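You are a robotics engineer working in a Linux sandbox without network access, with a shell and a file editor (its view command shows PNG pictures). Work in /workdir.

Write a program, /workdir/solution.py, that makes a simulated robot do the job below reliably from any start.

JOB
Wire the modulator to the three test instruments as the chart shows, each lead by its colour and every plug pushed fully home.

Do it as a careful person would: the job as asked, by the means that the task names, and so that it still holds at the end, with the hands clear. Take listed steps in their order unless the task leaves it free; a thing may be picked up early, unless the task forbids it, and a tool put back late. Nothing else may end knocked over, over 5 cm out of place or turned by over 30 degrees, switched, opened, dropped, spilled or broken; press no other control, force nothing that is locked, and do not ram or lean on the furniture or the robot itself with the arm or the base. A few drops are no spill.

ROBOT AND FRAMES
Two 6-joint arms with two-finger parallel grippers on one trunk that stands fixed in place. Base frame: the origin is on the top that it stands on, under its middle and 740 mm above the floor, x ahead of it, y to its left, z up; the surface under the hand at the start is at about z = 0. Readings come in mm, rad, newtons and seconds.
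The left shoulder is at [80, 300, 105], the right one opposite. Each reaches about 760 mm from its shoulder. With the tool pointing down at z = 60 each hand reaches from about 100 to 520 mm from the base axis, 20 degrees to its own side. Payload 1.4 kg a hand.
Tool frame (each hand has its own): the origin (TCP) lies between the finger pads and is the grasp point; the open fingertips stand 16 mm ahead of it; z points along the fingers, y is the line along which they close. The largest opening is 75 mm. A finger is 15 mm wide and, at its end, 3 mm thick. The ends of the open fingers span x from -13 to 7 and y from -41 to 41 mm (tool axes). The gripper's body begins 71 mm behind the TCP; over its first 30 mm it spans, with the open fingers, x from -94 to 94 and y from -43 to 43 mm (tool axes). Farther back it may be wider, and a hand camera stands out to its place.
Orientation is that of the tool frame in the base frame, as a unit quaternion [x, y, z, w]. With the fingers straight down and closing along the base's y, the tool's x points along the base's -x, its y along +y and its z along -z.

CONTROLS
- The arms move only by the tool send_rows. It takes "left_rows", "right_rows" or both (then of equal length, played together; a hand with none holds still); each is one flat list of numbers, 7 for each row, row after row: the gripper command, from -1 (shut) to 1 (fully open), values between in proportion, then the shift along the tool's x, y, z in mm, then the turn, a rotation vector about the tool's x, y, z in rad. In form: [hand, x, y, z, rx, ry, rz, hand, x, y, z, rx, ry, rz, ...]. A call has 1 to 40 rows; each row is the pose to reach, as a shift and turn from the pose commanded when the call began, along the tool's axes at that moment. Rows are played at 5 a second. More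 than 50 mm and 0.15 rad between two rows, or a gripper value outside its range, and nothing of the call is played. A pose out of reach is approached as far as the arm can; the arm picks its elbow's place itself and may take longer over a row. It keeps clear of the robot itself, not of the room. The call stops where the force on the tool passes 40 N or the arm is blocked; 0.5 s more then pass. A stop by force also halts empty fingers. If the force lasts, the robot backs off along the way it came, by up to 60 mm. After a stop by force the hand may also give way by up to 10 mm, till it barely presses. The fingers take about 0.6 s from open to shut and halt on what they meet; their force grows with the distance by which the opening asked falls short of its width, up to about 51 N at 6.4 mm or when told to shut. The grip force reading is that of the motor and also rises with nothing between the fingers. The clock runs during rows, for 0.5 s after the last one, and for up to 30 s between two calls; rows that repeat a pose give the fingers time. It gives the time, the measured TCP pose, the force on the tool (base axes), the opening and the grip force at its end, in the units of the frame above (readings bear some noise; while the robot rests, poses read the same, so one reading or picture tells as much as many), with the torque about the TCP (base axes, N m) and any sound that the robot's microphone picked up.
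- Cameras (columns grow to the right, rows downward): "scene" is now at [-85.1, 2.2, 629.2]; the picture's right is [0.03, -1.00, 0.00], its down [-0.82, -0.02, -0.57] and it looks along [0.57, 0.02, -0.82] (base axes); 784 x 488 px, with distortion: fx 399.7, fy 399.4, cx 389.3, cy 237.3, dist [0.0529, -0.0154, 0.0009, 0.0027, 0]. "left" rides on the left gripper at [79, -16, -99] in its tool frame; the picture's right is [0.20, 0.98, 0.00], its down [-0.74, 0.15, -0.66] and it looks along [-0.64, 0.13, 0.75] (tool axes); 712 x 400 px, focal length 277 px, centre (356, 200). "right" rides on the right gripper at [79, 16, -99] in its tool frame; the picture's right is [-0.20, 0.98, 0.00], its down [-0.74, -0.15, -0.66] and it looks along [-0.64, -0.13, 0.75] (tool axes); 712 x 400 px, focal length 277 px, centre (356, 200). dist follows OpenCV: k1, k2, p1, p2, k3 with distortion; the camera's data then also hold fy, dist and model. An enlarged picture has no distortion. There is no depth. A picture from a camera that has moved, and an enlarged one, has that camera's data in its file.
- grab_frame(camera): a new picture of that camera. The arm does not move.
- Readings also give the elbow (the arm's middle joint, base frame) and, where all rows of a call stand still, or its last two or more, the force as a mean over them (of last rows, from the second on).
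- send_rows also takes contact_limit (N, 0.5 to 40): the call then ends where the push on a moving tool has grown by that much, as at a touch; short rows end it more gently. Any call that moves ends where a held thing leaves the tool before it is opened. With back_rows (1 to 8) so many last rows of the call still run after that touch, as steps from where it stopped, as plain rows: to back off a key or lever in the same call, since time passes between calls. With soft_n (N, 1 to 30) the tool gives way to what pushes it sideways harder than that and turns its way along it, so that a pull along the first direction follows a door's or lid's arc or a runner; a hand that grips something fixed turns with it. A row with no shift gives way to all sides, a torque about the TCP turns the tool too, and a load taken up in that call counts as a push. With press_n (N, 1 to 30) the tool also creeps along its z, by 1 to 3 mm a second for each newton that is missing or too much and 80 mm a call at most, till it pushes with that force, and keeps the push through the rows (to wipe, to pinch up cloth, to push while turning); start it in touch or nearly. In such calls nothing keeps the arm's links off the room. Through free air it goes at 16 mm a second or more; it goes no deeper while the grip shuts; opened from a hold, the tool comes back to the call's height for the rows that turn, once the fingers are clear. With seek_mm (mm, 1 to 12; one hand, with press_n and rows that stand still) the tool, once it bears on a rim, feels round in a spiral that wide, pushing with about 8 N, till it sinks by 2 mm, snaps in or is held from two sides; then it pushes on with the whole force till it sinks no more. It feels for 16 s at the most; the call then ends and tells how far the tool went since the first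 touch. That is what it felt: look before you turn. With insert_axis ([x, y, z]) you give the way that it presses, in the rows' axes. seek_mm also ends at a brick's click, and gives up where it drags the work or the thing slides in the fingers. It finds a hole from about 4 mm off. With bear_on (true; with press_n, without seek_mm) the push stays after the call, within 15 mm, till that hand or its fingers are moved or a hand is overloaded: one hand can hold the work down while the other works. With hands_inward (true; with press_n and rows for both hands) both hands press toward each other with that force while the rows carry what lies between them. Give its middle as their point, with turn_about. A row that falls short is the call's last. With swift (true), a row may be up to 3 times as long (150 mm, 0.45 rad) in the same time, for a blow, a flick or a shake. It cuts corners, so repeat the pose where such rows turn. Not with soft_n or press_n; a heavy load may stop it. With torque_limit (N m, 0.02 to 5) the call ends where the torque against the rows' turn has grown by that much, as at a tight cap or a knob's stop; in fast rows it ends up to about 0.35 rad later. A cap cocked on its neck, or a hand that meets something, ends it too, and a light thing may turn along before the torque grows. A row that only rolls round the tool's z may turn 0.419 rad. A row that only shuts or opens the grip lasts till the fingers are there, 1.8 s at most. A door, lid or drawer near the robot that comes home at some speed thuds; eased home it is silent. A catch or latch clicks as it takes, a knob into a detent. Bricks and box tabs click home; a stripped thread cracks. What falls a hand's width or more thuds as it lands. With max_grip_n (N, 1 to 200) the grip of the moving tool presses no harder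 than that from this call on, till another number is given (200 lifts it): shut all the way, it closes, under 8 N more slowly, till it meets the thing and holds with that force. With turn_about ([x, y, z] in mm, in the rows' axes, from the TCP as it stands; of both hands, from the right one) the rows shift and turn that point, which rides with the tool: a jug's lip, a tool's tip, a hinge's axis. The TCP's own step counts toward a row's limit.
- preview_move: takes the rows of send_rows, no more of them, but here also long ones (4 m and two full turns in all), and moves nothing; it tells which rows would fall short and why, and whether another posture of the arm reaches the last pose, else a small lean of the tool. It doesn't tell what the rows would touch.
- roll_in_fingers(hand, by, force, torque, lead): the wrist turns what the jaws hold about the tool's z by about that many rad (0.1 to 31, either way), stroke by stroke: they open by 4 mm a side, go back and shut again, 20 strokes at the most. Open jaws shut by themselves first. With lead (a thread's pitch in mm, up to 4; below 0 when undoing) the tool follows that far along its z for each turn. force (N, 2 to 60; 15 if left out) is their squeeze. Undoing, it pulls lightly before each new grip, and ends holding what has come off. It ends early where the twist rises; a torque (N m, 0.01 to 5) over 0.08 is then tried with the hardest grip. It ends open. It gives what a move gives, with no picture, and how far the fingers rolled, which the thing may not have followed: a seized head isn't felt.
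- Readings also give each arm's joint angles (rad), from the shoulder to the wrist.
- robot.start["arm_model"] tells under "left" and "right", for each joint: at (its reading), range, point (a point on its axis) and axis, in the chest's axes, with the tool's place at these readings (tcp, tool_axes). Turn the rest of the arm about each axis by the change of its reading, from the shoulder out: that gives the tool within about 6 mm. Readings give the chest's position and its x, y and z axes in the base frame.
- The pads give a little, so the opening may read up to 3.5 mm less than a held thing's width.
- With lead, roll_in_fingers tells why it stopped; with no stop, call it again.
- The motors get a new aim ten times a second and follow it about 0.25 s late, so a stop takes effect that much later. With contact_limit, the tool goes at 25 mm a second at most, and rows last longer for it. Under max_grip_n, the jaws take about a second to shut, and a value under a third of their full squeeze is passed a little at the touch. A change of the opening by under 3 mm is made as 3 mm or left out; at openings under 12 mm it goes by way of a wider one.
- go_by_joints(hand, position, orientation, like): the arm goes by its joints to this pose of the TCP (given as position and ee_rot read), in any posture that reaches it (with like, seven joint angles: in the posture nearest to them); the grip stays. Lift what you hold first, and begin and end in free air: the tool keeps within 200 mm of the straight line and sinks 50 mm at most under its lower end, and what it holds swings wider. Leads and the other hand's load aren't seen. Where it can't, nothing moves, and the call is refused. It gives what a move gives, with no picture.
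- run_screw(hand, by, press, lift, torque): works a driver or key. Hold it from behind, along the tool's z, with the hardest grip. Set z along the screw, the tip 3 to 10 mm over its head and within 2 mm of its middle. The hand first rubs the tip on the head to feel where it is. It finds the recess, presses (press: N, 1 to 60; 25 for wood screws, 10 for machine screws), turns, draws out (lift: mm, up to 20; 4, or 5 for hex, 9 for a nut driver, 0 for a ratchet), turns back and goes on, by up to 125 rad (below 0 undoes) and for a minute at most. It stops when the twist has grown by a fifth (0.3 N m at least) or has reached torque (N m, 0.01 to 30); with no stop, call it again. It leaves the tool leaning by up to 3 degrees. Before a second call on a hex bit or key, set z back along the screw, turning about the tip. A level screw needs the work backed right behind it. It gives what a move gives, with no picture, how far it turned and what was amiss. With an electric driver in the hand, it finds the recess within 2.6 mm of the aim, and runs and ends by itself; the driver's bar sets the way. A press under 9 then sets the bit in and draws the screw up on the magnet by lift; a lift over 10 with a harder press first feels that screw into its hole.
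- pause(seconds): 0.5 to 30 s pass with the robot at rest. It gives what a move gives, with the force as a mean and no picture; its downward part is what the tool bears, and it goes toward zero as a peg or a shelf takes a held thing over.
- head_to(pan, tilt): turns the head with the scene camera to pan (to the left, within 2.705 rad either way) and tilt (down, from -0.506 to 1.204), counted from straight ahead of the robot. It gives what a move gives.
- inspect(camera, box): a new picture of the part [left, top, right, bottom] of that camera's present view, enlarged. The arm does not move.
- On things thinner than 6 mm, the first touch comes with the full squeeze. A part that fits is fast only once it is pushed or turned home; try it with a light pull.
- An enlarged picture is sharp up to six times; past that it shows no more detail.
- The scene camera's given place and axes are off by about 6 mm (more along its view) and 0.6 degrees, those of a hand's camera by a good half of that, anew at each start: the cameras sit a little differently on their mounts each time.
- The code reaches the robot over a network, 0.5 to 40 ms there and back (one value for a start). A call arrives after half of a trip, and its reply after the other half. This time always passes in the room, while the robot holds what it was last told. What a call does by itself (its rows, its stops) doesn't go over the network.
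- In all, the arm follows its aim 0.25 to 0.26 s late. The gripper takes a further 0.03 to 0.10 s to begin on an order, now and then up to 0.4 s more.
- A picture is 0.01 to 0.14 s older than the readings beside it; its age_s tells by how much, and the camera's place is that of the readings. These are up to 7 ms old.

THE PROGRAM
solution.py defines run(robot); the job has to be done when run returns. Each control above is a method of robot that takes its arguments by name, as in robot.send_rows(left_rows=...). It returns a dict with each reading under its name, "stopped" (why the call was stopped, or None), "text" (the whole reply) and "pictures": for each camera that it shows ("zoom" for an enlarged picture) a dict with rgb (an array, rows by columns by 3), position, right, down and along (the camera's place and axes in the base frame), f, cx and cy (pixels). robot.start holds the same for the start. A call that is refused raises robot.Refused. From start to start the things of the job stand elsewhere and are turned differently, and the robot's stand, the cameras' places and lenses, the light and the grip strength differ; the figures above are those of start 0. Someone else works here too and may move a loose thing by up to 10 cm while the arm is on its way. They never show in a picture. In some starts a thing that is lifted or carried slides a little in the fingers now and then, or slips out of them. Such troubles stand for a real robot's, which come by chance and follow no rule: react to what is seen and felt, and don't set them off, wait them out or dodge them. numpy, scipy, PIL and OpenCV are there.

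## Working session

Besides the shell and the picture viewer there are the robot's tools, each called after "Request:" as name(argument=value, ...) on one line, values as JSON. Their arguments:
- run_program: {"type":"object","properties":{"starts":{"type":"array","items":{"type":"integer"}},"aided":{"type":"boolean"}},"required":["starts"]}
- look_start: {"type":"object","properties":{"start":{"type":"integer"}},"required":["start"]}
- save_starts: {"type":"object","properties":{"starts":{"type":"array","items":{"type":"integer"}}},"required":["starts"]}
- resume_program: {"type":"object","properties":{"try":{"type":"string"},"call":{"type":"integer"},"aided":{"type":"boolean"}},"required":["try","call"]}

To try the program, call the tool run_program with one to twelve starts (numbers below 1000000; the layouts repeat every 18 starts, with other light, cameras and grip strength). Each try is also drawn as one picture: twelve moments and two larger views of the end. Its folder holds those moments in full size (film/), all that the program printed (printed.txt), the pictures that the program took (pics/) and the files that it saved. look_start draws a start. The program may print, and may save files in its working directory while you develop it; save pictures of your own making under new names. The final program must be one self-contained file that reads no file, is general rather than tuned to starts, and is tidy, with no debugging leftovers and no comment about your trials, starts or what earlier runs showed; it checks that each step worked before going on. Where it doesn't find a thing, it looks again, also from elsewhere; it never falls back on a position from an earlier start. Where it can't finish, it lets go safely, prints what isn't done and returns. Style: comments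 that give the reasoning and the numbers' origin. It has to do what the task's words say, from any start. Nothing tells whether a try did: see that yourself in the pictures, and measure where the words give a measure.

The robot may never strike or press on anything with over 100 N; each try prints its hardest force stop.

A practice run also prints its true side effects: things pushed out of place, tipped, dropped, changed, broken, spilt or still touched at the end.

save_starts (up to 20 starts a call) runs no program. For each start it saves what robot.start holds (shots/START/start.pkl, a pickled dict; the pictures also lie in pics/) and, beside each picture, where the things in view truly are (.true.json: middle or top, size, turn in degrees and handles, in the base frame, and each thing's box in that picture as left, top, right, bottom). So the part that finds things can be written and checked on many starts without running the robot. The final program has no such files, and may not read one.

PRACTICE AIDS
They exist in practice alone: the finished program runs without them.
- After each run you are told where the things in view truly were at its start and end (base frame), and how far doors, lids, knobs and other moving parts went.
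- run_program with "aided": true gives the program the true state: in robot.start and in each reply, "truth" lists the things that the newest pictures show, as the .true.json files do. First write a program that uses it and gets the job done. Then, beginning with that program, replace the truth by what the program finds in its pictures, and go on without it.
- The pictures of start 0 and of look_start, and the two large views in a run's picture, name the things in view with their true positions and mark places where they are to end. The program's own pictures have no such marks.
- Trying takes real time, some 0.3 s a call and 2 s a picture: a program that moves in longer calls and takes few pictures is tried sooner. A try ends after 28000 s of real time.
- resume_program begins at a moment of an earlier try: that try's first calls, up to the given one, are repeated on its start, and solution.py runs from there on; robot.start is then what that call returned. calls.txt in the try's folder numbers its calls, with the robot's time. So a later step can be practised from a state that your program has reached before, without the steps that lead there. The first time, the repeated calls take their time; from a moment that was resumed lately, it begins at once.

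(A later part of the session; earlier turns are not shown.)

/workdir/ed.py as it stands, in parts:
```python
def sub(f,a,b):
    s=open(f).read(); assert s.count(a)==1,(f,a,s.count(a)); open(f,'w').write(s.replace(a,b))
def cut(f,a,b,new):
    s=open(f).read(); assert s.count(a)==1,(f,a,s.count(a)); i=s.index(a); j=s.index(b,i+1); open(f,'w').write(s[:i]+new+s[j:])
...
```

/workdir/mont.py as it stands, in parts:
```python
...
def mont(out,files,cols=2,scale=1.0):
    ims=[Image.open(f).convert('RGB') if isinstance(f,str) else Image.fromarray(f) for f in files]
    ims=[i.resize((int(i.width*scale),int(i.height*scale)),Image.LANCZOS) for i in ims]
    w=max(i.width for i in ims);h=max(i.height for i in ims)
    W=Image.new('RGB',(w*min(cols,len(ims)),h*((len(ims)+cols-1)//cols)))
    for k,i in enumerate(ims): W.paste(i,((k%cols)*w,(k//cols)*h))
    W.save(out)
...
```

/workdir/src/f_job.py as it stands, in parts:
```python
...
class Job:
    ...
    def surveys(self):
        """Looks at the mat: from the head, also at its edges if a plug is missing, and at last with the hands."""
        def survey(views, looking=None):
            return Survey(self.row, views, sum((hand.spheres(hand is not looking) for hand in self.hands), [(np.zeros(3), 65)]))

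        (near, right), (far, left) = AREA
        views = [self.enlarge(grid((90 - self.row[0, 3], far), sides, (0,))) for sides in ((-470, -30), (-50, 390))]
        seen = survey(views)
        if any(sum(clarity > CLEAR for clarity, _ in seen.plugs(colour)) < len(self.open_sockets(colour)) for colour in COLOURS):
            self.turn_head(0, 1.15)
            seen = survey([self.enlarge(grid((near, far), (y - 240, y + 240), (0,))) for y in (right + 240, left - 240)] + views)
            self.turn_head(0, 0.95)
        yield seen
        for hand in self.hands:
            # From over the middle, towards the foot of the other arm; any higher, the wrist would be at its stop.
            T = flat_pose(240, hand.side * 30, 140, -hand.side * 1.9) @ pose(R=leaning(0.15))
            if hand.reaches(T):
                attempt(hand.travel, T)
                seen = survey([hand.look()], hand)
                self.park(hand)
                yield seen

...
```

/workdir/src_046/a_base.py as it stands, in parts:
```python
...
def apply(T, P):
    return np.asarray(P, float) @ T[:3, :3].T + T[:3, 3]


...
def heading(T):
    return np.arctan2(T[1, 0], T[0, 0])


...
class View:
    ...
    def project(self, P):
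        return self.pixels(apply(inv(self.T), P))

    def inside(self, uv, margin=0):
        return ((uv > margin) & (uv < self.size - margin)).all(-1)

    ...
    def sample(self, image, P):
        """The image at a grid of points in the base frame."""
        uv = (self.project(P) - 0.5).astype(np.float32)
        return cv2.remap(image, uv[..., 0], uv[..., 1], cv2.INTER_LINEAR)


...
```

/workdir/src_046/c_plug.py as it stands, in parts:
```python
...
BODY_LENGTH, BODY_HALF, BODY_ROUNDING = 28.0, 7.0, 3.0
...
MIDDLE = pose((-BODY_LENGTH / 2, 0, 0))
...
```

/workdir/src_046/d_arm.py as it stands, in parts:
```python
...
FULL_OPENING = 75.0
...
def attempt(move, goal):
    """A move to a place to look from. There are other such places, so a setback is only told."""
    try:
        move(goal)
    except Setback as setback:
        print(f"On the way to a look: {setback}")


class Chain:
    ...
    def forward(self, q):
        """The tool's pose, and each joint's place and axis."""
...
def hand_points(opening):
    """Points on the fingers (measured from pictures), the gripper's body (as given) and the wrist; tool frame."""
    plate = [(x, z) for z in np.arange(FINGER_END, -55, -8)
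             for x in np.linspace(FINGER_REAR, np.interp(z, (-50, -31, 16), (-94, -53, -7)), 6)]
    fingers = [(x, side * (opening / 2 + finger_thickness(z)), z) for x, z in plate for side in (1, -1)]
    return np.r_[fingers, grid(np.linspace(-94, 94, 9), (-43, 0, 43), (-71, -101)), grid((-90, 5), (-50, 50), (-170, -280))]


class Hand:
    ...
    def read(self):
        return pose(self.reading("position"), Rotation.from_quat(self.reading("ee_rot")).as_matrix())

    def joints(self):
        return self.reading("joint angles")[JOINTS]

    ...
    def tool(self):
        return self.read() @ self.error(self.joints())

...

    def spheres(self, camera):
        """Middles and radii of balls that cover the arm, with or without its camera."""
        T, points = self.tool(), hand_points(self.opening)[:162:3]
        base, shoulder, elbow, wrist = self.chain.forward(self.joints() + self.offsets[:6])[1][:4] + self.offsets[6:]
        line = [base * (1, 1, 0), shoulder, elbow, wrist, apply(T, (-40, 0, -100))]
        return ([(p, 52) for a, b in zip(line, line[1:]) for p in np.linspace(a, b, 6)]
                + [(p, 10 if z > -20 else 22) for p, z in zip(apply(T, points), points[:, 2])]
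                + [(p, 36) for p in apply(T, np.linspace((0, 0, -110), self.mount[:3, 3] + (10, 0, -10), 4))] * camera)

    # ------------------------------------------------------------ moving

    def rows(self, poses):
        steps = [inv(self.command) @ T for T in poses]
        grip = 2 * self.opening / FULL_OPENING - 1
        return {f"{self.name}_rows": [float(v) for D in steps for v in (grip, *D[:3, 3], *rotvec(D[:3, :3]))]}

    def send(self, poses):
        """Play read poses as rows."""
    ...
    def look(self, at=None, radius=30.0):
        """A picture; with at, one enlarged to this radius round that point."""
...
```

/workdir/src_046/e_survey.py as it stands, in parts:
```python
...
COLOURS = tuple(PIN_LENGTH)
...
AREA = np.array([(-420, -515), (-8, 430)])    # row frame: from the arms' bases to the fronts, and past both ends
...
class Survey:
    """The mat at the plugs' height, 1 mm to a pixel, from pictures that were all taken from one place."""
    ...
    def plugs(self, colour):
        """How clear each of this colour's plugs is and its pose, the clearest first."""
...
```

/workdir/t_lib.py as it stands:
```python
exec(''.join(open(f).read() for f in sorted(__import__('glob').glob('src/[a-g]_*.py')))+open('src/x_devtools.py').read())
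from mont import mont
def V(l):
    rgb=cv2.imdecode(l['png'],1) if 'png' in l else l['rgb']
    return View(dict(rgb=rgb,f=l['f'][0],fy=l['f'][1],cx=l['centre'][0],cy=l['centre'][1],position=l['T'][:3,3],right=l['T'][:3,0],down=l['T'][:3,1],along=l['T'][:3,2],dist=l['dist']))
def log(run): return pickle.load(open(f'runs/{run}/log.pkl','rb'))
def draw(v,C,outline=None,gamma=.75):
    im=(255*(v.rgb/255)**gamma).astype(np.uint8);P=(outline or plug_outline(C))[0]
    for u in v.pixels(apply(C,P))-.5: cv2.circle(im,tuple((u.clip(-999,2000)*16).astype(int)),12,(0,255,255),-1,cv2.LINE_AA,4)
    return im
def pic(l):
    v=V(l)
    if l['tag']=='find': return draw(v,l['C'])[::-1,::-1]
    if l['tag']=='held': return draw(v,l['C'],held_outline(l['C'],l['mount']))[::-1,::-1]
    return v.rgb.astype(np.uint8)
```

Request:
run_program(starts=[16,5,9])

```text
start 16: the program ran to its end; ended at 78 s after 102 calls; force stops 0; side effects: none; picture: runs/048_start16/film.png
truly, at the start (base frame, mm): yellow lead middle [271.0, 6.0, 4.0]; yellow plug middle [238.0, 236.0, 8.0], turned -100.0 degrees; yellow plug middle [265.0, -220.0, 8.0], turned -111.0 degrees; white lead middle [235.0, 1.0, 4.0]; white plug middle [310.0, 223.0, 7.0], turned -32.0 degrees; white plug middle [189.0, -229.0, 7.0], turned -176.0 degrees; red lead middle [330.0, -138.0, 3.0]; red plug middle [388.0, 87.0, 7.0], turned -30.0 degrees; red plug middle [308.0, -370.0, 7.0], turned -171.0 degrees; black lead middle [236.0, -77.0, 3.0]; black plug middle [249.0, 145.0, 7.0], turned -35.0 degrees; black plug middle [261.0, -306.0, 7.0], turned -159.0 degrees; reject tray middle [395.0, 365.0, 14.0], turned -90.0 degrees; new capacitor middle [280.0, 400.0, 29.0], turned -90.0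 degrees; capacitor holder middle [280.0, 400.0, 6.0], turned -90.0 degrees; slotted guard middle [328.0, 550.0, 95.0], turned -90.0 degrees
truly, at the end (base frame, mm): yellow lead middle [271.0, 6.0, 4.0]; yellow plug middle [238.0, 236.0, 8.0], turned -100.0 degrees; yellow plug middle [265.0, -220.0, 8.0], turned -111.0 degrees; white lead middle [235.0, 1.0, 4.0]; white plug middle [310.0, 223.0, 7.0], turned -32.0 degrees; white plug middle [189.0, -229.0, 7.0], turned -176.0 degrees; red lead middle [330.0, -138.0, 3.0]; red plug middle [388.0, 87.0, 7.0], turned -30.0 degrees; red plug middle [308.0, -370.0, 7.0], turned -171.0 degrees; black lead middle [236.0, -77.0, 3.0]; black plug middle [249.0, 145.0, 7.0], turned -35.0 degrees; black plug middle [261.0, -306.0, 7.0], turned -159.0 degrees; red thumb nut middle [328.0, 492.0, 110.0], turned -90.0 degrees; spacer sleeve middle [328.0, 492.0, 85.0], turned -90.0 degrees; slotted guard middle [328.0, 550.0, 95.0], turned -90.0 degrees; new capacitor middle [280.0, 400.0, 29.0], turned -90.0 degrees
0 0

start 5: the program ran to its end; ended at 78 s after 69 calls; force stops 0; side effects: none; picture: runs/048_start5/film.png
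truly, at the start (base frame, mm): yellow lead middle [286.0, 85.0, 4.0]; yellow plug middle [258.0, 319.0, 7.0], turned -2.0 degrees; yellow plug middle [368.0, -131.0, 7.0], turned -139.0 degrees; white lead middle [159.0, 15.0, 3.0]; white plug middle [190.0, 248.0, 7.0], turned -23.0 degrees; white plug middle [167.0, -220.0, 7.0], turned -163.0 degrees; red lead middle [310.0, 0.0, 3.0]; red plug middle [298.0, 232.0, 7.0], turned -10.0 degrees; red plug middle [357.0, -224.0, 7.0], turned -147.0 degrees; black lead middle [220.0, -17.0, 3.0]; black plug middle [238.0, 215.0, 7.0], turned -20.0 degrees; black plug middle [238.0, -248.0, 7.0], turned -160.0 degrees; reject tray middle [345.0, 415.0, 14.0], turned -90.0 degrees; red thumb nut middle [278.0, 542.0, 110.0], turned -90.0 degrees; spacer sleeve middle [278.0, 542.0, 85.0], turned -90.0 degrees; charger middle [310.0, 600.0, 56.0], turned -90.0 degrees
truly, at the end (base frame, mm): yellow lead middle [286.0, 85.0, 4.0]; yellow plug middle [258.0, 319.0, 7.0], turned -2.0 degrees; yellow plug middle [368.0, -131.0, 7.0], turned -139.0 degrees; white lead middle [159.0, 15.0, 3.0]; white plug middle [190.0, 248.0, 7.0], turned -23.0 degrees; white plug middle [167.0, -220.0, 7.0], turned -163.0 degrees; red lead middle [310.0, 0.0, 3.0]; red plug middle [298.0, 232.0, 7.0], turned -10.0 degrees; red plug middle [357.0, -224.0, 7.0], turned -147.0 degrees; black lead middle [220.0, -17.0, 3.0]; black plug middle [238.0, 215.0, 7.0], turned -20.0 degrees; black plug middle [238.0, -248.0, 7.0], turned -160.0 degrees; red thumb nut middle [278.0, 542.0, 110.0], turned -90.0 degrees; spacer sleeve middle [278.0, 542.0, 85.0], turned -90.0 degrees; new capacitor middle [230.0, 450.0, 29.0], turned -90.0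 degrees; reject tray middle [345.0, 415.0, 14.0], turned -90.0 degrees
0 0

start 9: the program ran to its end; ended at 77 s after 79 calls; force stops 0; side effects: none; picture: runs/048_start9/film.png
truly, at the start (base frame, mm): yellow lead middle [261.0, -61.0, 3.0]; yellow plug middle [304.0, 167.0, 7.0], turned -32.0 degrees; yellow plug middle [281.0, -295.0, 7.0], turned -160.0 degrees; white lead middle [99.0, 85.0, 4.0]; white plug middle [154.0, 313.0, 7.0], turned -26.0 degrees; white plug middle [95.0, -146.0, 7.0], turned -158.0 degrees; red lead middle [254.0, 65.0, 4.0]; red plug middle [294.0, 293.0, 7.0], turned -22.0 degrees; red plug middle [242.0, -162.0, 7.0], turned -159.0 degrees; black lead middle [117.0, -3.0, 3.0]; black plug middle [-19.0, 138.0, 10.0], turned -77.0 degrees; black plug middle [174.0, -225.0, 8.0], turned -72.0 degrees; reject tray middle [295.0, 465.0, 14.0], turned -90.0 degrees; wiring chart middle [550.0, -52.0, 133.0], turned -89.0 degrees; new capacitor middle [180.0, 500.0, 29.0], turned -90.0 degrees; capacitor holder middle [180.0, 500.0, 6.0], turned -90.0 degrees
truly, at the end (base frame, mm): yellow lead middle [261.0, -61.0, 3.0]; yellow plug middle [304.0, 167.0, 7.0], turned -32.0 degrees; yellow plug middle [281.0, -295.0, 7.0], turned -160.0 degrees; white lead middle [99.0, 85.0, 4.0]; white plug middle [154.0, 313.0, 7.0], turned -26.0 degrees; white plug middle [95.0, -146.0, 7.0], turned -158.0 degrees; red lead middle [254.0, 65.0, 4.0]; red plug middle [294.0, 293.0, 7.0], turned -22.0 degrees; red plug middle [242.0, -162.0, 7.0], turned -159.0 degrees; black lead middle [117.0, -3.0, 3.0]; black plug middle [-19.0, 138.0, 10.0], turned -77.0 degrees; black plug middle [174.0, -225.0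, 8.0], turned -72.0 degrees; red thumb nut middle [228.0, 592.0, 110.0], turned -90.0 degrees; spacer sleeve middle [228.0, 592.0, 85.0], turned -90.0 degrees; reject tray middle [295.0, 465.0, 14.0], turned -90.0 degrees; new capacitor middle [180.0, 500.0, 29.0], turned -90.0 degrees
0 0
```

```bash
cd /workdir && for s in 16 5 9; do echo == $s; grep -E "^(loose|move|On the|Parking|CRASH|Stop)" runs/048_start$s/out.txt; done; cat > t_hl.py <<'E'
import sys
exec(open('t_lib.py').read())
ims=[]
for run in sys.argv[1:]:
    L=[l for l in log(run) if l['tag']=='tile'][-2:]
    for l in L:
        v=V(l);sv=Survey(l['row'],[v],l['spheres'])
        ims.append(v.rgb.astype(np.uint8))
mont('pics/m.png',ims,2,1)
E
python3 t_hl.py 048_start16 048_start5 048_start9
```

```text
== 16
loose y[ 281. -218.]/-111/1.00 y[253. 228.]/77/0.97 w[326. 216.]/60/0.96 w[ 206. -227.]/-86/0.85 r[402.  82.]/58/0.96 r[ 322. -370.]/-80/0.90 b[ 275. -306.]/-65/0.98 b[264. 139.]/52/0.90 # 42
loose y[ 281. -218.]/-111/1.00 y[253. 228.]/77/0.97 w[326. 216.]/60/0.96 w[ 206. -227.]/-86/0.85 r[402.  82.]/58/0.96 r[ 322. -370.]/-80/0.90 b[ 275. -306.]/-65/0.98 b[264. 139.]/52/0.90 # 42
move ('red', 'right', None, False, True, '[ 322.1 -369.9    7. ] [  0.    0.  -79.9]')
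loose w[ 196. -241.]/-86/0.89 # 61
loose w[ 196. -241.]/-86/0.89 # 61
move ('white', 'right', None, True, True, '[230.6 -45.6   7. ] [ 0.   0.  65.7]')
loose # 102
loose # 102
move None
== 5
loose y[259. 328.]/88/0.97 y[ 370. -121.]/-49/0.95 w[191. 256.]/67/0.93 w[ 170. -208.]/-74/0.91 r[300. 242.]/79/0.98 r[ 360. -214.]/-54/0.96 b[240. 225.]/68/0.99 b[ 240. -239.]/-66/0.97 # 42
loose y[259. 328.]/88/0.97 y[ 370. -121.]/-49/0.95 w[191. 256.]/67/0.93 w[ 170. -208.]/-74/0.91 r[300. 242.]/79/0.98 r[ 360. -214.]/-54/0.96 b[240. 225.]/68/0.99 b[ 240. -239.]/-66/0.97 # 42
move ('black', 'right', None, False, True, '[ 239.6 -238.7    7. ] [  0.    0.  -65.8]')
loose # 65
loose # 65
move None
loose # 69
loose # 69
move None
== 9
loose y[315. 163.]/58/1.00 y[ 290. -296.]/-72/0.97 w[ 105. -145.]/-68/0.91 w[165. 304.]/60/0.74 r[306. 289.]/67/0.98 r[ 252. -163.]/-68/0.96 b[ 184. -228.]/-70/0.98 b[ -7. 134.]/-173/0.87 # 49
loose y[315. 163.]/58/1.00 y[ 290. -296.]/-72/0.97 w[ 105. -145.]/-68/0.91 w[165. 304.]/60/0.74 r[306. 289.]/67/0.98 r[ 252. -163.]/-68/0.96 b[ 184. -228.]/-70/0.98 b[ -7. 134.]/-173/0.87 # 49
move ('red', 'right', None, False, True, '[ 251.7 -162.8    7. ] [  0.    0.  -67.7]')
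loose # 75
loose # 75
move None
loose # 79
loose # 79
move None
```

View /workdir/pics/m.png

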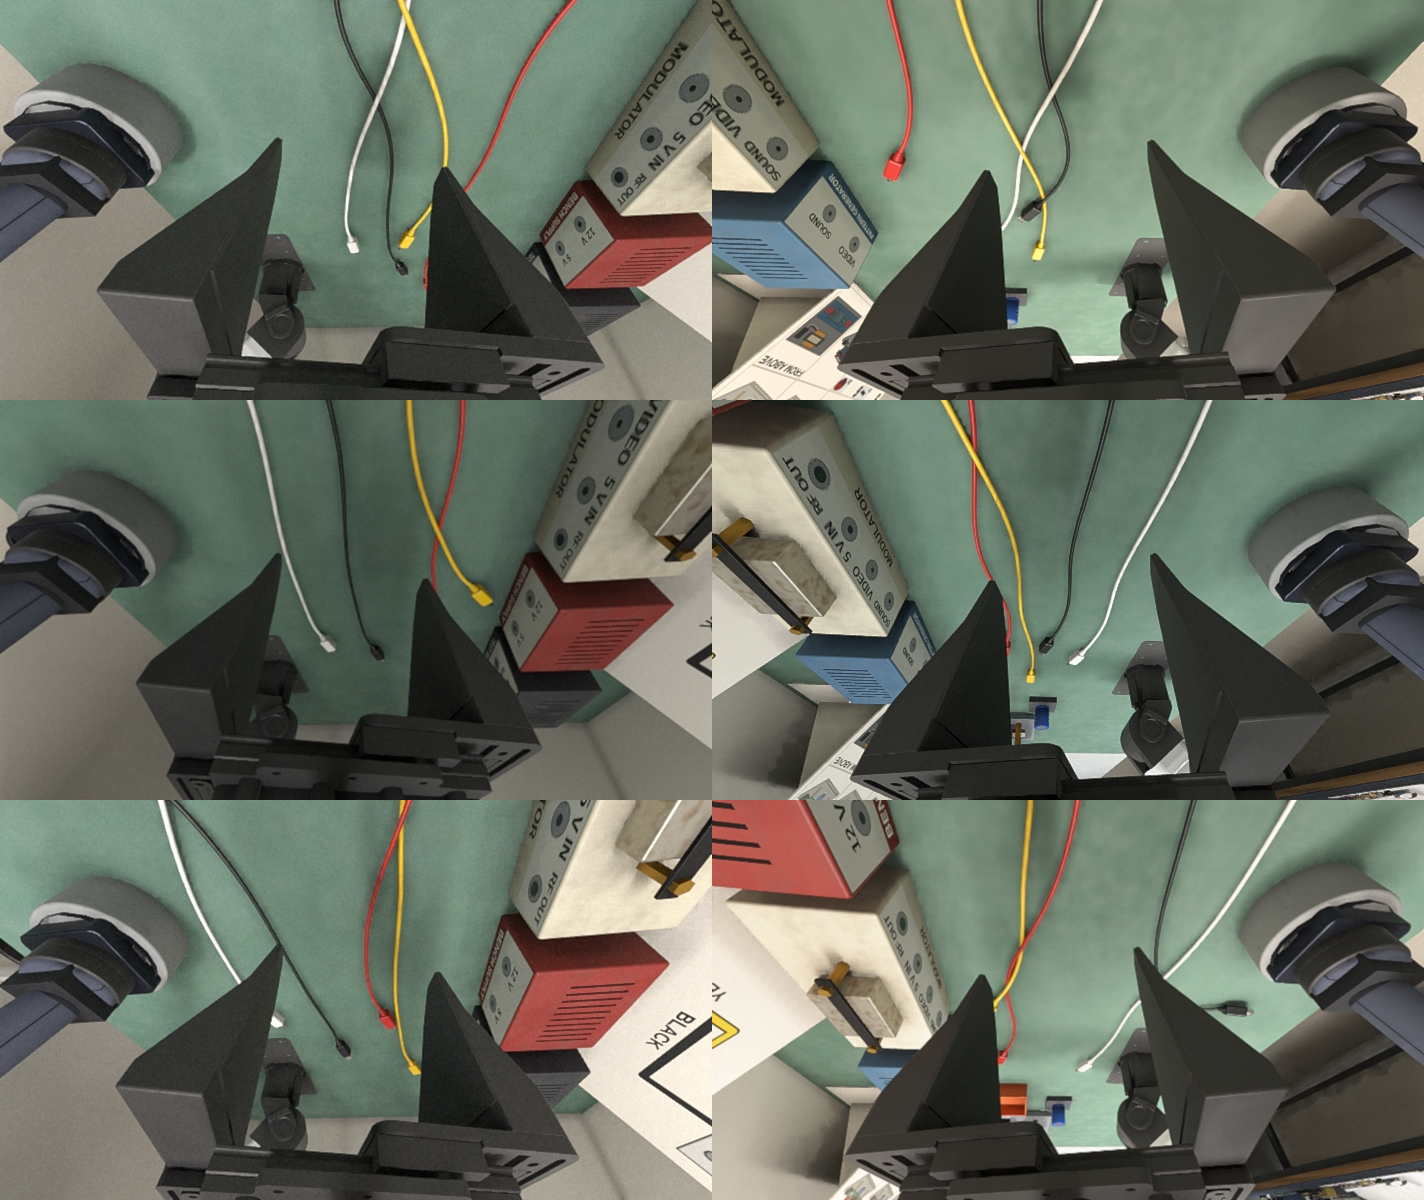

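```bash
cd /workdir && cat > t_hl.py <<'E'
import sys
exec(open('t_lib.py').read())
ims=[]
def top(views,sv,row):
    x, y = np.meshgrid(*map(np.arange, *AREA), indexing="ij")
    P = apply(row, np.stack([x, y, np.full(x.shape, BODY_HALF)], -1))
    rgb=np.zeros(P.shape,np.float32)
    for v in views:
        i=v.inside(v.project(P),2);rgb[i]=v.sample(v.rgb,P)[i]
    rgb[~sv.seen]=rgb[~sv.seen]*.45+(60,0,60)
    return np.ascontiguousarray(rgb.astype(np.uint8)[::-1,::-1])
for run in sys.argv[1:]:
    L=[l for l in log(run) if l['tag']=='tile']
    for g in sorted({l['group'] for l in L})[-3:]:
        ls=[l for l in L if l['group']==g];l=ls[0];vs=[V(l) for l in ls];sv=Survey(l['row'],vs,l['spheres'])
        ims.append(top(vs,sv,l['row']))
        print(run,g,[(c[0],round(s,2),(P@MIDDLE)[:2,3].round().tolist(),round(np.degrees(heading(P)))) for c in COLOURS for s,P in sv.plugs(c)])
mont('pics/m.png',ims,3,.55)
E
python3 t_hl.py 048_start16 048_start5 048_start9
```

```text
048_start16 42 [('y', np.float64(1.0), [281.0, -218.0], -111), ('y', np.float64(0.97), [253.0, 228.0], 77), ('w', np.float64(0.96), [326.0, 216.0], 60), ('w', np.float64(0.85), [206.0, -227.0], -86), ('r', np.float64(0.96), [402.0, 82.0], 58), ('r', np.float64(0.9), [322.0, -370.0], -80), ('b', np.float64(0.98), [275.0, -306.0], -65), ('b', np.float64(0.9), [264.0, 139.0], 52)]
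048_start16 60 [('w', np.float64(0.89), [196.0, -241.0], -86)]
048_start16 101 []
048_start5 42 [('y', np.float64(0.97), [259.0, 328.0], 88), ('y', np.float64(0.95), [370.0, -121.0], -49), ('y', np.float64(0.28), [297.0, -2.0], -75), ('w', np.float64(0.93), [191.0, 256.0], 67), ('w', np.float64(0.91), [170.0, -208.0], -74), ('r', np.float64(0.98), [300.0, 242.0], 79), ('r', np.float64(0.96), [360.0, -214.0], -54), ('b', np.float64(0.99), [240.0, 225.0], 68), ('b', np.float64(0.97), [240.0, -239.0], -66)]
048_start5 64 []
048_start5 68 []
048_start9 47 [('y', np.float64(1.0), [315.0, 163.0], 58), ('y', np.float64(0.97), [290.0, -296.0], -72), ('w', np.float64(0.91), [105.0, -145.0], -68), ('w', np.float64(0.74), [165.0, 304.0], 60), ('r', np.float64(0.98), [306.0, 289.0], 67), ('r', np.float64(0.96), [252.0, -163.0], -68), ('b', np.float64(0.98), [184.0, -228.0], -70), ('b', np.float64(0.87), [-7.0, 134.0], -173)]
048_start9 74 []
048_start9 78 []
```

View /workdir/pics/m.png

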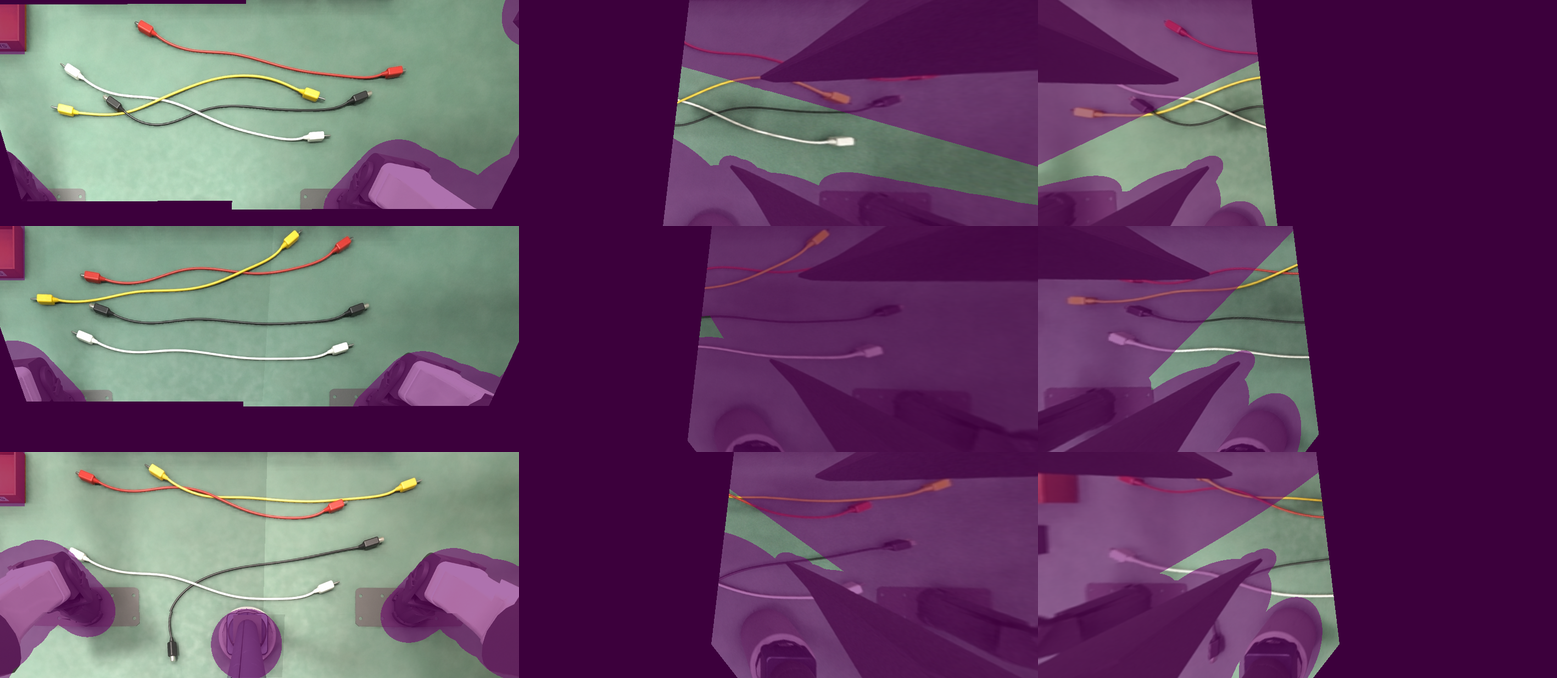

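```bash
cd /workdir && python3 - <<'E'
from ed import *
cut('src/d_arm.py','    def spheres(self, camera):','    # ------------------------------------------------------------ moving','''    def spheres(self, looking):
        """Middles and radii of balls that cover the arm. Its own camera sees the fingers alone."""
        T, points = self.tool(), hand_points(self.opening)[:162:3]
        base, shoulder, elbow, wrist = self.chain.forward(self.joints() + self.offsets[:6])[1][:4] + self.offsets[6:]
        line = [base * (1, 1, 0), shoulder, elbow, wrist, apply(T, (-40, 0, -100))]
        fingers = [(p, 10 if z > -20 else 22) for p, z in zip(apply(T, points), points[:, 2])]
        links = [(p, 52) for a, b in zip(line, line[1:]) for p in np.linspace(a, b, 6)]
        camera = [(p, 36) for p in apply(T, np.linspace((0, 0, -110), self.mount[:3, 3] + (10, 0, -10), 4))]
        return fingers if looking else fingers + links + camera

''')
sub(J,'hand.spheres(hand is not looking)','hand.spheres(hand is looking)')
sub(J,'''                attempt(hand.travel, T)
                seen = survey([hand.look()], hand)''','''                hand.opening = FULL_OPENING
                attempt(hand.travel, T)
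                seen = survey([hand.look()], hand)''')
E
./build.sh x_look
```

```text
(no output)
```

Request:
run_program(starts=[16,5,9])

```text
start 16: the program ran to its end; ended at 78 s after 98 calls; force stops 0; side effects: none; picture: runs/049_start16/film.png
truly, at the start (base frame, mm): yellow lead middle [271.0, 6.0, 4.0]; yellow plug middle [238.0, 236.0, 8.0], turned -100.0 degrees; yellow plug middle [265.0, -220.0, 8.0], turned -111.0 degrees; white lead middle [235.0, 1.0, 4.0]; white plug middle [310.0, 223.0, 7.0], turned -32.0 degrees; white plug middle [189.0, -229.0, 7.0], turned -176.0 degrees; red lead middle [330.0, -138.0, 3.0]; red plug middle [388.0, 87.0, 7.0], turned -30.0 degrees; red plug middle [308.0, -370.0, 7.0], turned -171.0 degrees; black lead middle [236.0, -77.0, 3.0]; black plug middle [249.0, 145.0, 7.0], turned -35.0 degrees; black plug middle [261.0, -306.0, 7.0], turned -159.0 degrees; reject tray middle [395.0, 365.0, 14.0], turned -90.0 degrees; new capacitor middle [280.0, 400.0, 29.0], turned -90.0 degrees; capacitor holder middle [280.0, 400.0, 6.0], turned -90.0 degrees; slotted guard middle [328.0, 550.0, 95.0], turned -90.0 degrees
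truly, at the end (base frame, mm): yellow lead middle [271.0, 6.0, 4.0]; yellow plug middle [238.0, 236.0, 8.0], turned -100.0 degrees; yellow plug middle [265.0, -220.0, 8.0], turned -111.0 degrees; white lead middle [235.0, 1.0, 4.0]; white plug middle [310.0, 223.0, 7.0], turned -32.0 degrees; white plug middle [189.0, -229.0, 7.0], turned -176.0 degrees; red lead middle [330.0, -138.0, 3.0]; red plug middle [388.0, 87.0, 7.0], turned -30.0 degrees; red plug middle [308.0, -370.0, 7.0], turned -171.0 degrees; black lead middle [236.0, -77.0, 3.0]; black plug middle [249.0, 145.0, 7.0], turned -35.0 degrees; black plug middle [261.0, -306.0, 7.0], turned -159.0 degrees; red thumb nut middle [328.0, 492.0, 110.0], turned -90.0 degrees; spacer sleeve middle [328.0, 492.0, 85.0], turned -90.0 degrees; slotted guard middle [328.0, 550.0, 95.0], turned -90.0 degrees; new capacitor middle [280.0, 400.0, 29.0], turned -90.0 degrees
0 0

start 5: the program ran to its end; ended at 78 s after 69 calls; force stops 0; side effects: none; picture: runs/049_start5/film.png
truly, at the start (base frame, mm): yellow lead middle [286.0, 85.0, 4.0]; yellow plug middle [258.0, 319.0, 7.0], turned -2.0 degrees; yellow plug middle [368.0, -131.0, 7.0], turned -139.0 degrees; white lead middle [159.0, 15.0, 3.0]; white plug middle [190.0, 248.0, 7.0], turned -23.0 degrees; white plug middle [167.0, -220.0, 7.0], turned -163.0 degrees; red lead middle [310.0, 0.0, 3.0]; red plug middle [298.0, 232.0, 7.0], turned -10.0 degrees; red plug middle [357.0, -224.0, 7.0], turned -147.0 degrees; black lead middle [220.0, -17.0, 3.0]; black plug middle [238.0, 215.0, 7.0], turned -20.0 degrees; black plug middle [238.0, -248.0, 7.0], turned -160.0 degrees; reject tray middle [345.0, 415.0, 14.0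], turned -90.0 degrees; red thumb nut middle [278.0, 542.0, 110.0], turned -90.0 degrees; spacer sleeve middle [278.0, 542.0, 85.0], turned -90.0 degrees; charger middle [310.0, 600.0, 56.0], turned -90.0 degrees
truly, at the end (base frame, mm): yellow lead middle [286.0, 85.0, 4.0]; yellow plug middle [258.0, 319.0, 7.0], turned -2.0 degrees; yellow plug middle [368.0, -131.0, 7.0], turned -139.0 degrees; white lead middle [159.0, 15.0, 3.0]; white plug middle [190.0, 248.0, 7.0], turned -23.0 degrees; white plug middle [167.0, -220.0, 7.0], turned -163.0 degrees; red lead middle [310.0, 0.0, 3.0]; red plug middle [298.0, 232.0, 7.0], turned -10.0 degrees; red plug middle [357.0, -224.0, 7.0], turned -147.0 degrees; black lead middle [220.0, -17.0, 3.0]; black plug middle [238.0, 215.0, 7.0], turned -20.0 degrees; black plug middle [238.0, -248.0, 7.0], turned -160.0 degrees; red thumb nut middle [278.0, 542.0, 110.0], turned -90.0 degrees; spacer sleeve middle [278.0, 542.0, 85.0], turned -90.0 degrees; new capacitor middle [230.0, 450.0, 29.0], turned -90.0 degrees; reject tray middle [345.0, 415.0, 14.0], turned -90.0 degrees
0 0

start 9: the program ran to its end; ended at 75 s after 79 calls; force stops 0; side effects: none; picture: runs/049_start9/film.png
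truly, at the start (base frame, mm): yellow lead middle [261.0, -61.0, 3.0]; yellow plug middle [304.0, 167.0, 7.0], turned -32.0 degrees; yellow plug middle [281.0, -295.0, 7.0], turned -160.0 degrees; white lead middle [99.0, 85.0, 4.0]; white plug middle [154.0, 313.0, 7.0], turned -26.0 degrees; white plug middle [95.0, -146.0, 7.0], turned -158.0 degrees; red lead middle [254.0, 65.0, 4.0]; red plug middle [294.0, 293.0, 7.0], turned -22.0 degrees; red plug middle [242.0, -162.0, 7.0], turned -159.0 degrees; black lead middle [117.0, -3.0, 3.0]; black plug middle [-19.0, 138.0, 10.0], turned -77.0 degrees; black plug middle [174.0, -225.0, 8.0], turned -72.0 degrees; reject tray middle [295.0, 465.0, 14.0], turned -90.0 degrees; wiring chart middle [550.0, -52.0, 133.0], turned -89.0 degrees; new capacitor middle [180.0, 500.0, 29.0], turned -90.0 degrees; capacitor holder middle [180.0, 500.0, 6.0], turned -90.0 degrees
truly, at the end (base frame, mm): yellow lead middle [261.0, -61.0, 3.0]; yellow plug middle [304.0, 167.0, 7.0], turned -32.0 degrees; yellow plug middle [281.0, -295.0, 7.0], turned -160.0 degrees; white lead middle [99.0, 85.0, 4.0]; white plug middle [154.0, 313.0, 7.0], turned -26.0 degrees; white plug middle [95.0, -146.0, 7.0], turned -158.0 degrees; red lead middle [254.0, 65.0, 4.0]; red plug middle [294.0, 293.0, 7.0], turned -22.0 degrees; red plug middle [242.0, -162.0, 7.0], turned -159.0 degrees; black lead middle [117.0, -3.0, 3.0]; black plug middle [-19.0, 138.0, 10.0], turned -77.0 degrees; black plug middle [174.0, -225.0, 8.0], turned -72.0 degrees; red thumb nut middle [228.0, 592.0, 110.0], turned -90.0 degrees; spacer sleeve middle [228.0, 592.0, 85.0], turned -90.0 degrees; reject tray middle [295.0, 465.0, 14.0], turned -90.0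 degrees; new capacitor middle [180.0, 500.0, 29.0], turned -90.0 degrees
0 0
```

```bash
cd /workdir && for s in 16 5 9; do echo == $s; grep -E "^(move|On the|Parking|CRASH|Stop)" runs/049_start$s/out.txt; done; python3 t_hl.py 049_start16 049_start5 049_start9 | sed 's/np.float64//g'
```

```text
== 16
move ('red', 'right', None, False, True, '[ 321.9 -369.6    7. ] [  0.    0.  -79.6]')
move ('white', 'left', None, True, True, '[ 199.8 -149.6    7. ] [ 0.   0.  79.1]')
move None
== 5
move ('black', 'right', None, False, True, '[ 239.8 -238.6    7. ] [  0.    0.  -66.3]')
move None
move None
== 9
move ('red', 'right', None, False, True, '[ 251.9 -163.1    7. ] [  0.    0.  -67.6]')
move None
move None
049_start16 42 [('y', (1.0), [281.0, -218.0], -110), ('y', (0.96), [254.0, 228.0], 78), ('w', (0.93), [326.0, 216.0], 60), ('w', (0.77), [207.0, -228.0], -85), ('r', (0.96), [402.0, 82.0], 58), ('r', (0.9), [322.0, -370.0], -80), ('b', (0.99), [275.0, -306.0], -65), ('b', (0.87), [265.0, 140.0], 53)]
049_start16 60 [('w', (0.91), [195.0, -240.0], -85)]
049_start16 97 []
049_start5 42 [('y', (1.0), [259.0, 328.0], 90), ('y', (1.0), [370.0, -120.0], -49), ('y', (0.21), [295.0, 4.0], -77), ('w', (0.93), [170.0, -208.0], -75), ('w', (0.89), [191.0, 256.0], 68), ('r', (0.97), [300.0, 241.0], 79), ('r', (0.96), [360.0, -214.0], -54), ('b', (0.99), [240.0, 225.0], 68), ('b', (0.98), [240.0, -239.0], -66)]
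049_start5 64 []
049_start5 68 []
049_start9 47 [('y', (0.97), [315.0, 162.0], 58), ('y', (0.96), [290.0, -296.0], -72), ('w', (0.91), [105.0, -145.0], -68), ('w', (0.72), [165.0, 304.0], 60), ('r', (0.98), [252.0, -163.0], -68), ('r', (0.96), [307.0, 289.0], 67), ('b', (0.96), [184.0, -228.0], -71), ('b', (0.89), [-8.0, 135.0], -173)]
049_start9 74 []
049_start9 78 []
```

View /workdir/pics/m.png

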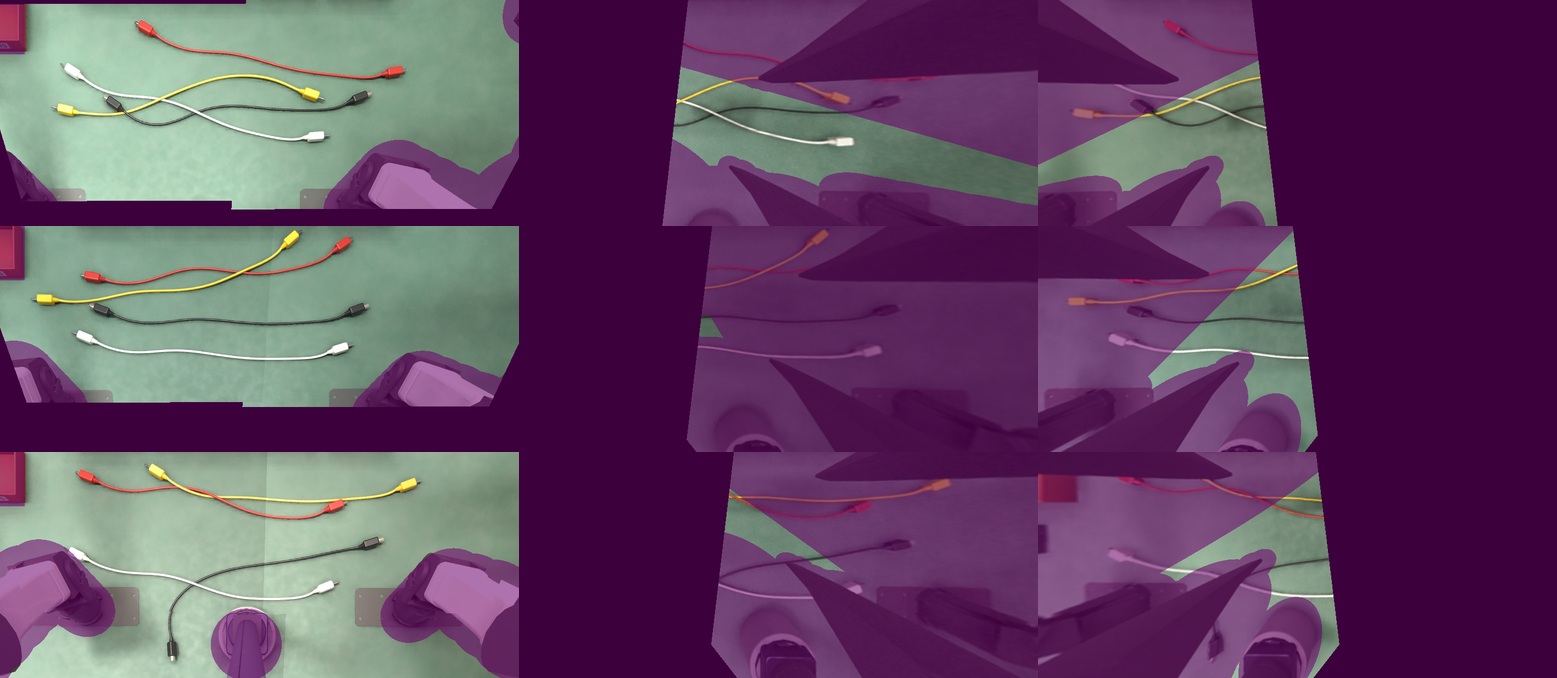

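```bash
cd /workdir && cat > t_h2.py <<'E'
exec(open('t_lib.py').read())
l=[l for l in log('049_start5') if l['tag']=='tile'][-2];v=V(l)
print(len(l['spheres']),v.T[:3,3])
for m,r in l['spheres']:
    d=np.linalg.norm(m-v.T[:3,3])
    if r/d>.2: print(m,r,round(d),round(np.degrees(np.arcsin(min(1,r/d)))),v.project(m))
E
python3 t_h2.py; grep -n "def spheres" -A10 solution.py; grep -n "spheres(" solution.py; grep "^mount" runs/049_start5/out.txt
```

```text
137 [256.9 130.9 229.4]
[202.9  54.6 210.4] 22 95 13 [195.7 340.1]
[244.7  45.1 240.5] 22 87 15 [348.  504.1]
[210.4  76.6 206.9] 22 75 17 [177.5 295.9]
[252.2  67.1 237.1] 22 64 20 [375.6 499.8]
[217.9  98.6 203.5] 22 57 23 [147.1 222.2]
[259.7  89.1 233.6] 22 42 31 [432.5 490.8]
[225.4 120.6 200. ] 22 44 30 [86.3 74.5]
[267.2 111.1 230.1] 22 22 80 [618.2 461.6]
[232.9 142.6 196.5] 22 42 31 [ -97.  -370.1]
[274.7 133.1 226.7] 22 18 90 [1186.1 -630.1]
567:    def spheres(self, looking):
568-        """Middles and radii of balls that cover the arm. Its own camera sees the fingers alone."""
569-        T, points = self.tool(), hand_points(self.opening)[:162:3]
570-        base, shoulder, elbow, wrist = self.chain.forward(self.joints() + self.offsets[:6])[1][:4] + self.offsets[6:]
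571-        line = [base * (1, 1, 0), shoulder, elbow, wrist, apply(T, (-40, 0, -100))]
572-        fingers = [(p, 10 if z > -20 else 22) for p, z in zip(apply(T, points), points[:, 2])]
573-        links = [(p, 52) for a, b in zip(line, line[1:]) for p in np.linspace(a, b, 6)]
574-        camera = [(p, 36) for p in apply(T, np.linspace((0, 0, -110), self.mount[:3, 3] + (10, 0, -10), 4))]
575-        return fingers if looking else fingers + links + camera
576-
577-    # ------------------------------------------------------------ moving
567:    def spheres(self, looking):
1166:            return Survey(self.row, views, sum((hand.spheres(hand is looking) for hand in self.hands), [(np.zeros(3), 65)]))
mount [  85.9  -16.1 -102.7] 0.77
mount [ 79.1  14.4 -91.8] 0.57
```

```bash
cd /workdir && python3 - <<'E'
from ed import *
cut('src/d_arm.py','    def spheres(self, looking):','    # ------------------------------------------------------------ moving','''    def spheres(self, looking):
        """Middles and radii of balls that cover the arm. From its own camera only the fingers hide the mat."""
        T, points = self.tool(), hand_points(self.opening)
        fingers, body = ([(apply(T, p), 10 if p[2] > -20 else 22) for p in part[::3]] for part in (points[:108], points[108:162]))
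        base, shoulder, elbow, wrist = self.chain.forward(self.joints() + self.offsets[:6])[1][:4] + self.offsets[6:]
        line = [base * (1, 1, 0), shoulder, elbow, wrist, apply(T, (-40, 0, -100))]
        links = [(p, 52) for a, b in zip(line, line[1:]) for p in np.linspace(a, b, 6)]
        camera = [(p, 36) for p in apply(T, np.linspace((0, 0, -110), self.mount[:3, 3] + (10, 0, -10), 4))]
        return fingers if looking else fingers + body + links + camera

''')
s=open('t_hl.py').read()
s=s.replace("sv=Survey(l['row'],vs,l['spheres'])","sv=Survey(l['row'],vs,[s for i,s in enumerate(l['spheres']) if len(vs)>1 or not (s[1]==22 and np.linalg.norm(s[0]-vs[0].T[:3,3])<230 and s[0][2]>vs[0].T[2,3]-45)])")
open('t_hl2.py','w').write(s)
E
python3 t_hl2.py 049_start16 049_start5 049_start9 | sed 's/np.float64//g'
```

```text
049_start16 42 [('y', (1.0), [281.0, -218.0], -110), ('y', (0.96), [254.0, 228.0], 78), ('w', (0.93), [326.0, 216.0], 60), ('w', (0.77), [207.0, -228.0], -85), ('r', (0.96), [402.0, 82.0], 58), ('r', (0.9), [322.0, -370.0], -80), ('b', (0.99), [275.0, -306.0], -65), ('b', (0.87), [265.0, 140.0], 53)]
049_start16 60 [('y', (0.75), [274.0, -236.0], -107), ('w', (0.91), [195.0, -240.0], -85), ('b', (0.41), [266.0, -313.0], 103)]
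049_start16 97 [('y', (0.71), [248.0, 258.0], 79), ('r', (0.82), [404.0, 101.0], 60), ('b', (0.85), [261.0, 159.0], 59)]
049_start5 42 [('y', (1.0), [259.0, 328.0], 90), ('y', (1.0), [370.0, -120.0], -49), ('y', (0.21), [295.0, 4.0], -77), ('w', (0.93), [170.0, -208.0], -75), ('w', (0.89), [191.0, 256.0], 68), ('r', (0.97), [300.0, 241.0], 79), ('r', (0.96), [360.0, -214.0], -54), ('b', (0.99), [240.0, 225.0], 68), ('b', (0.98), [240.0, -239.0], -66)]
049_start5 64 [('y', (0.23), [357.0, -113.0], -45), ('w', (0.86), [165.0, -230.0], -75), ('w', (0.29), [155.0, -173.0], 101), ('w', (0.22), [154.0, -155.0], -140), ('b', (0.84), [240.0, -258.0], -68)]
049_start5 68 [('y', (0.7), [254.0, 325.0], 93), ('w', (0.77), [185.0, 263.0], 74), ('b', (0.92), [238.0, 227.0], 72)]
049_start9 47 [('y', (0.97), [315.0, 162.0], 58), ('y', (0.96), [290.0, -296.0], -72), ('w', (0.91), [105.0, -145.0], -68), ('w', (0.72), [165.0, 304.0], 60), ('r', (0.98), [252.0, -163.0], -68), ('r', (0.96), [307.0, 289.0], 67), ('b', (0.96), [184.0, -228.0], -71), ('b', (0.89), [-8.0, 135.0], -173)]
049_start9 74 [('w', (0.29), [85.0, -32.0], -93), ('r', (0.82), [251.0, -175.0], -71), ('b', (0.89), [181.0, -244.0], -81), ('b', (0.23), [-35.0, -81.0], -146)]
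049_start9 78 [('w', (0.71), [160.0, 299.0], 77), ('b', (0.28), [193.0, 445.0], -1)]
```

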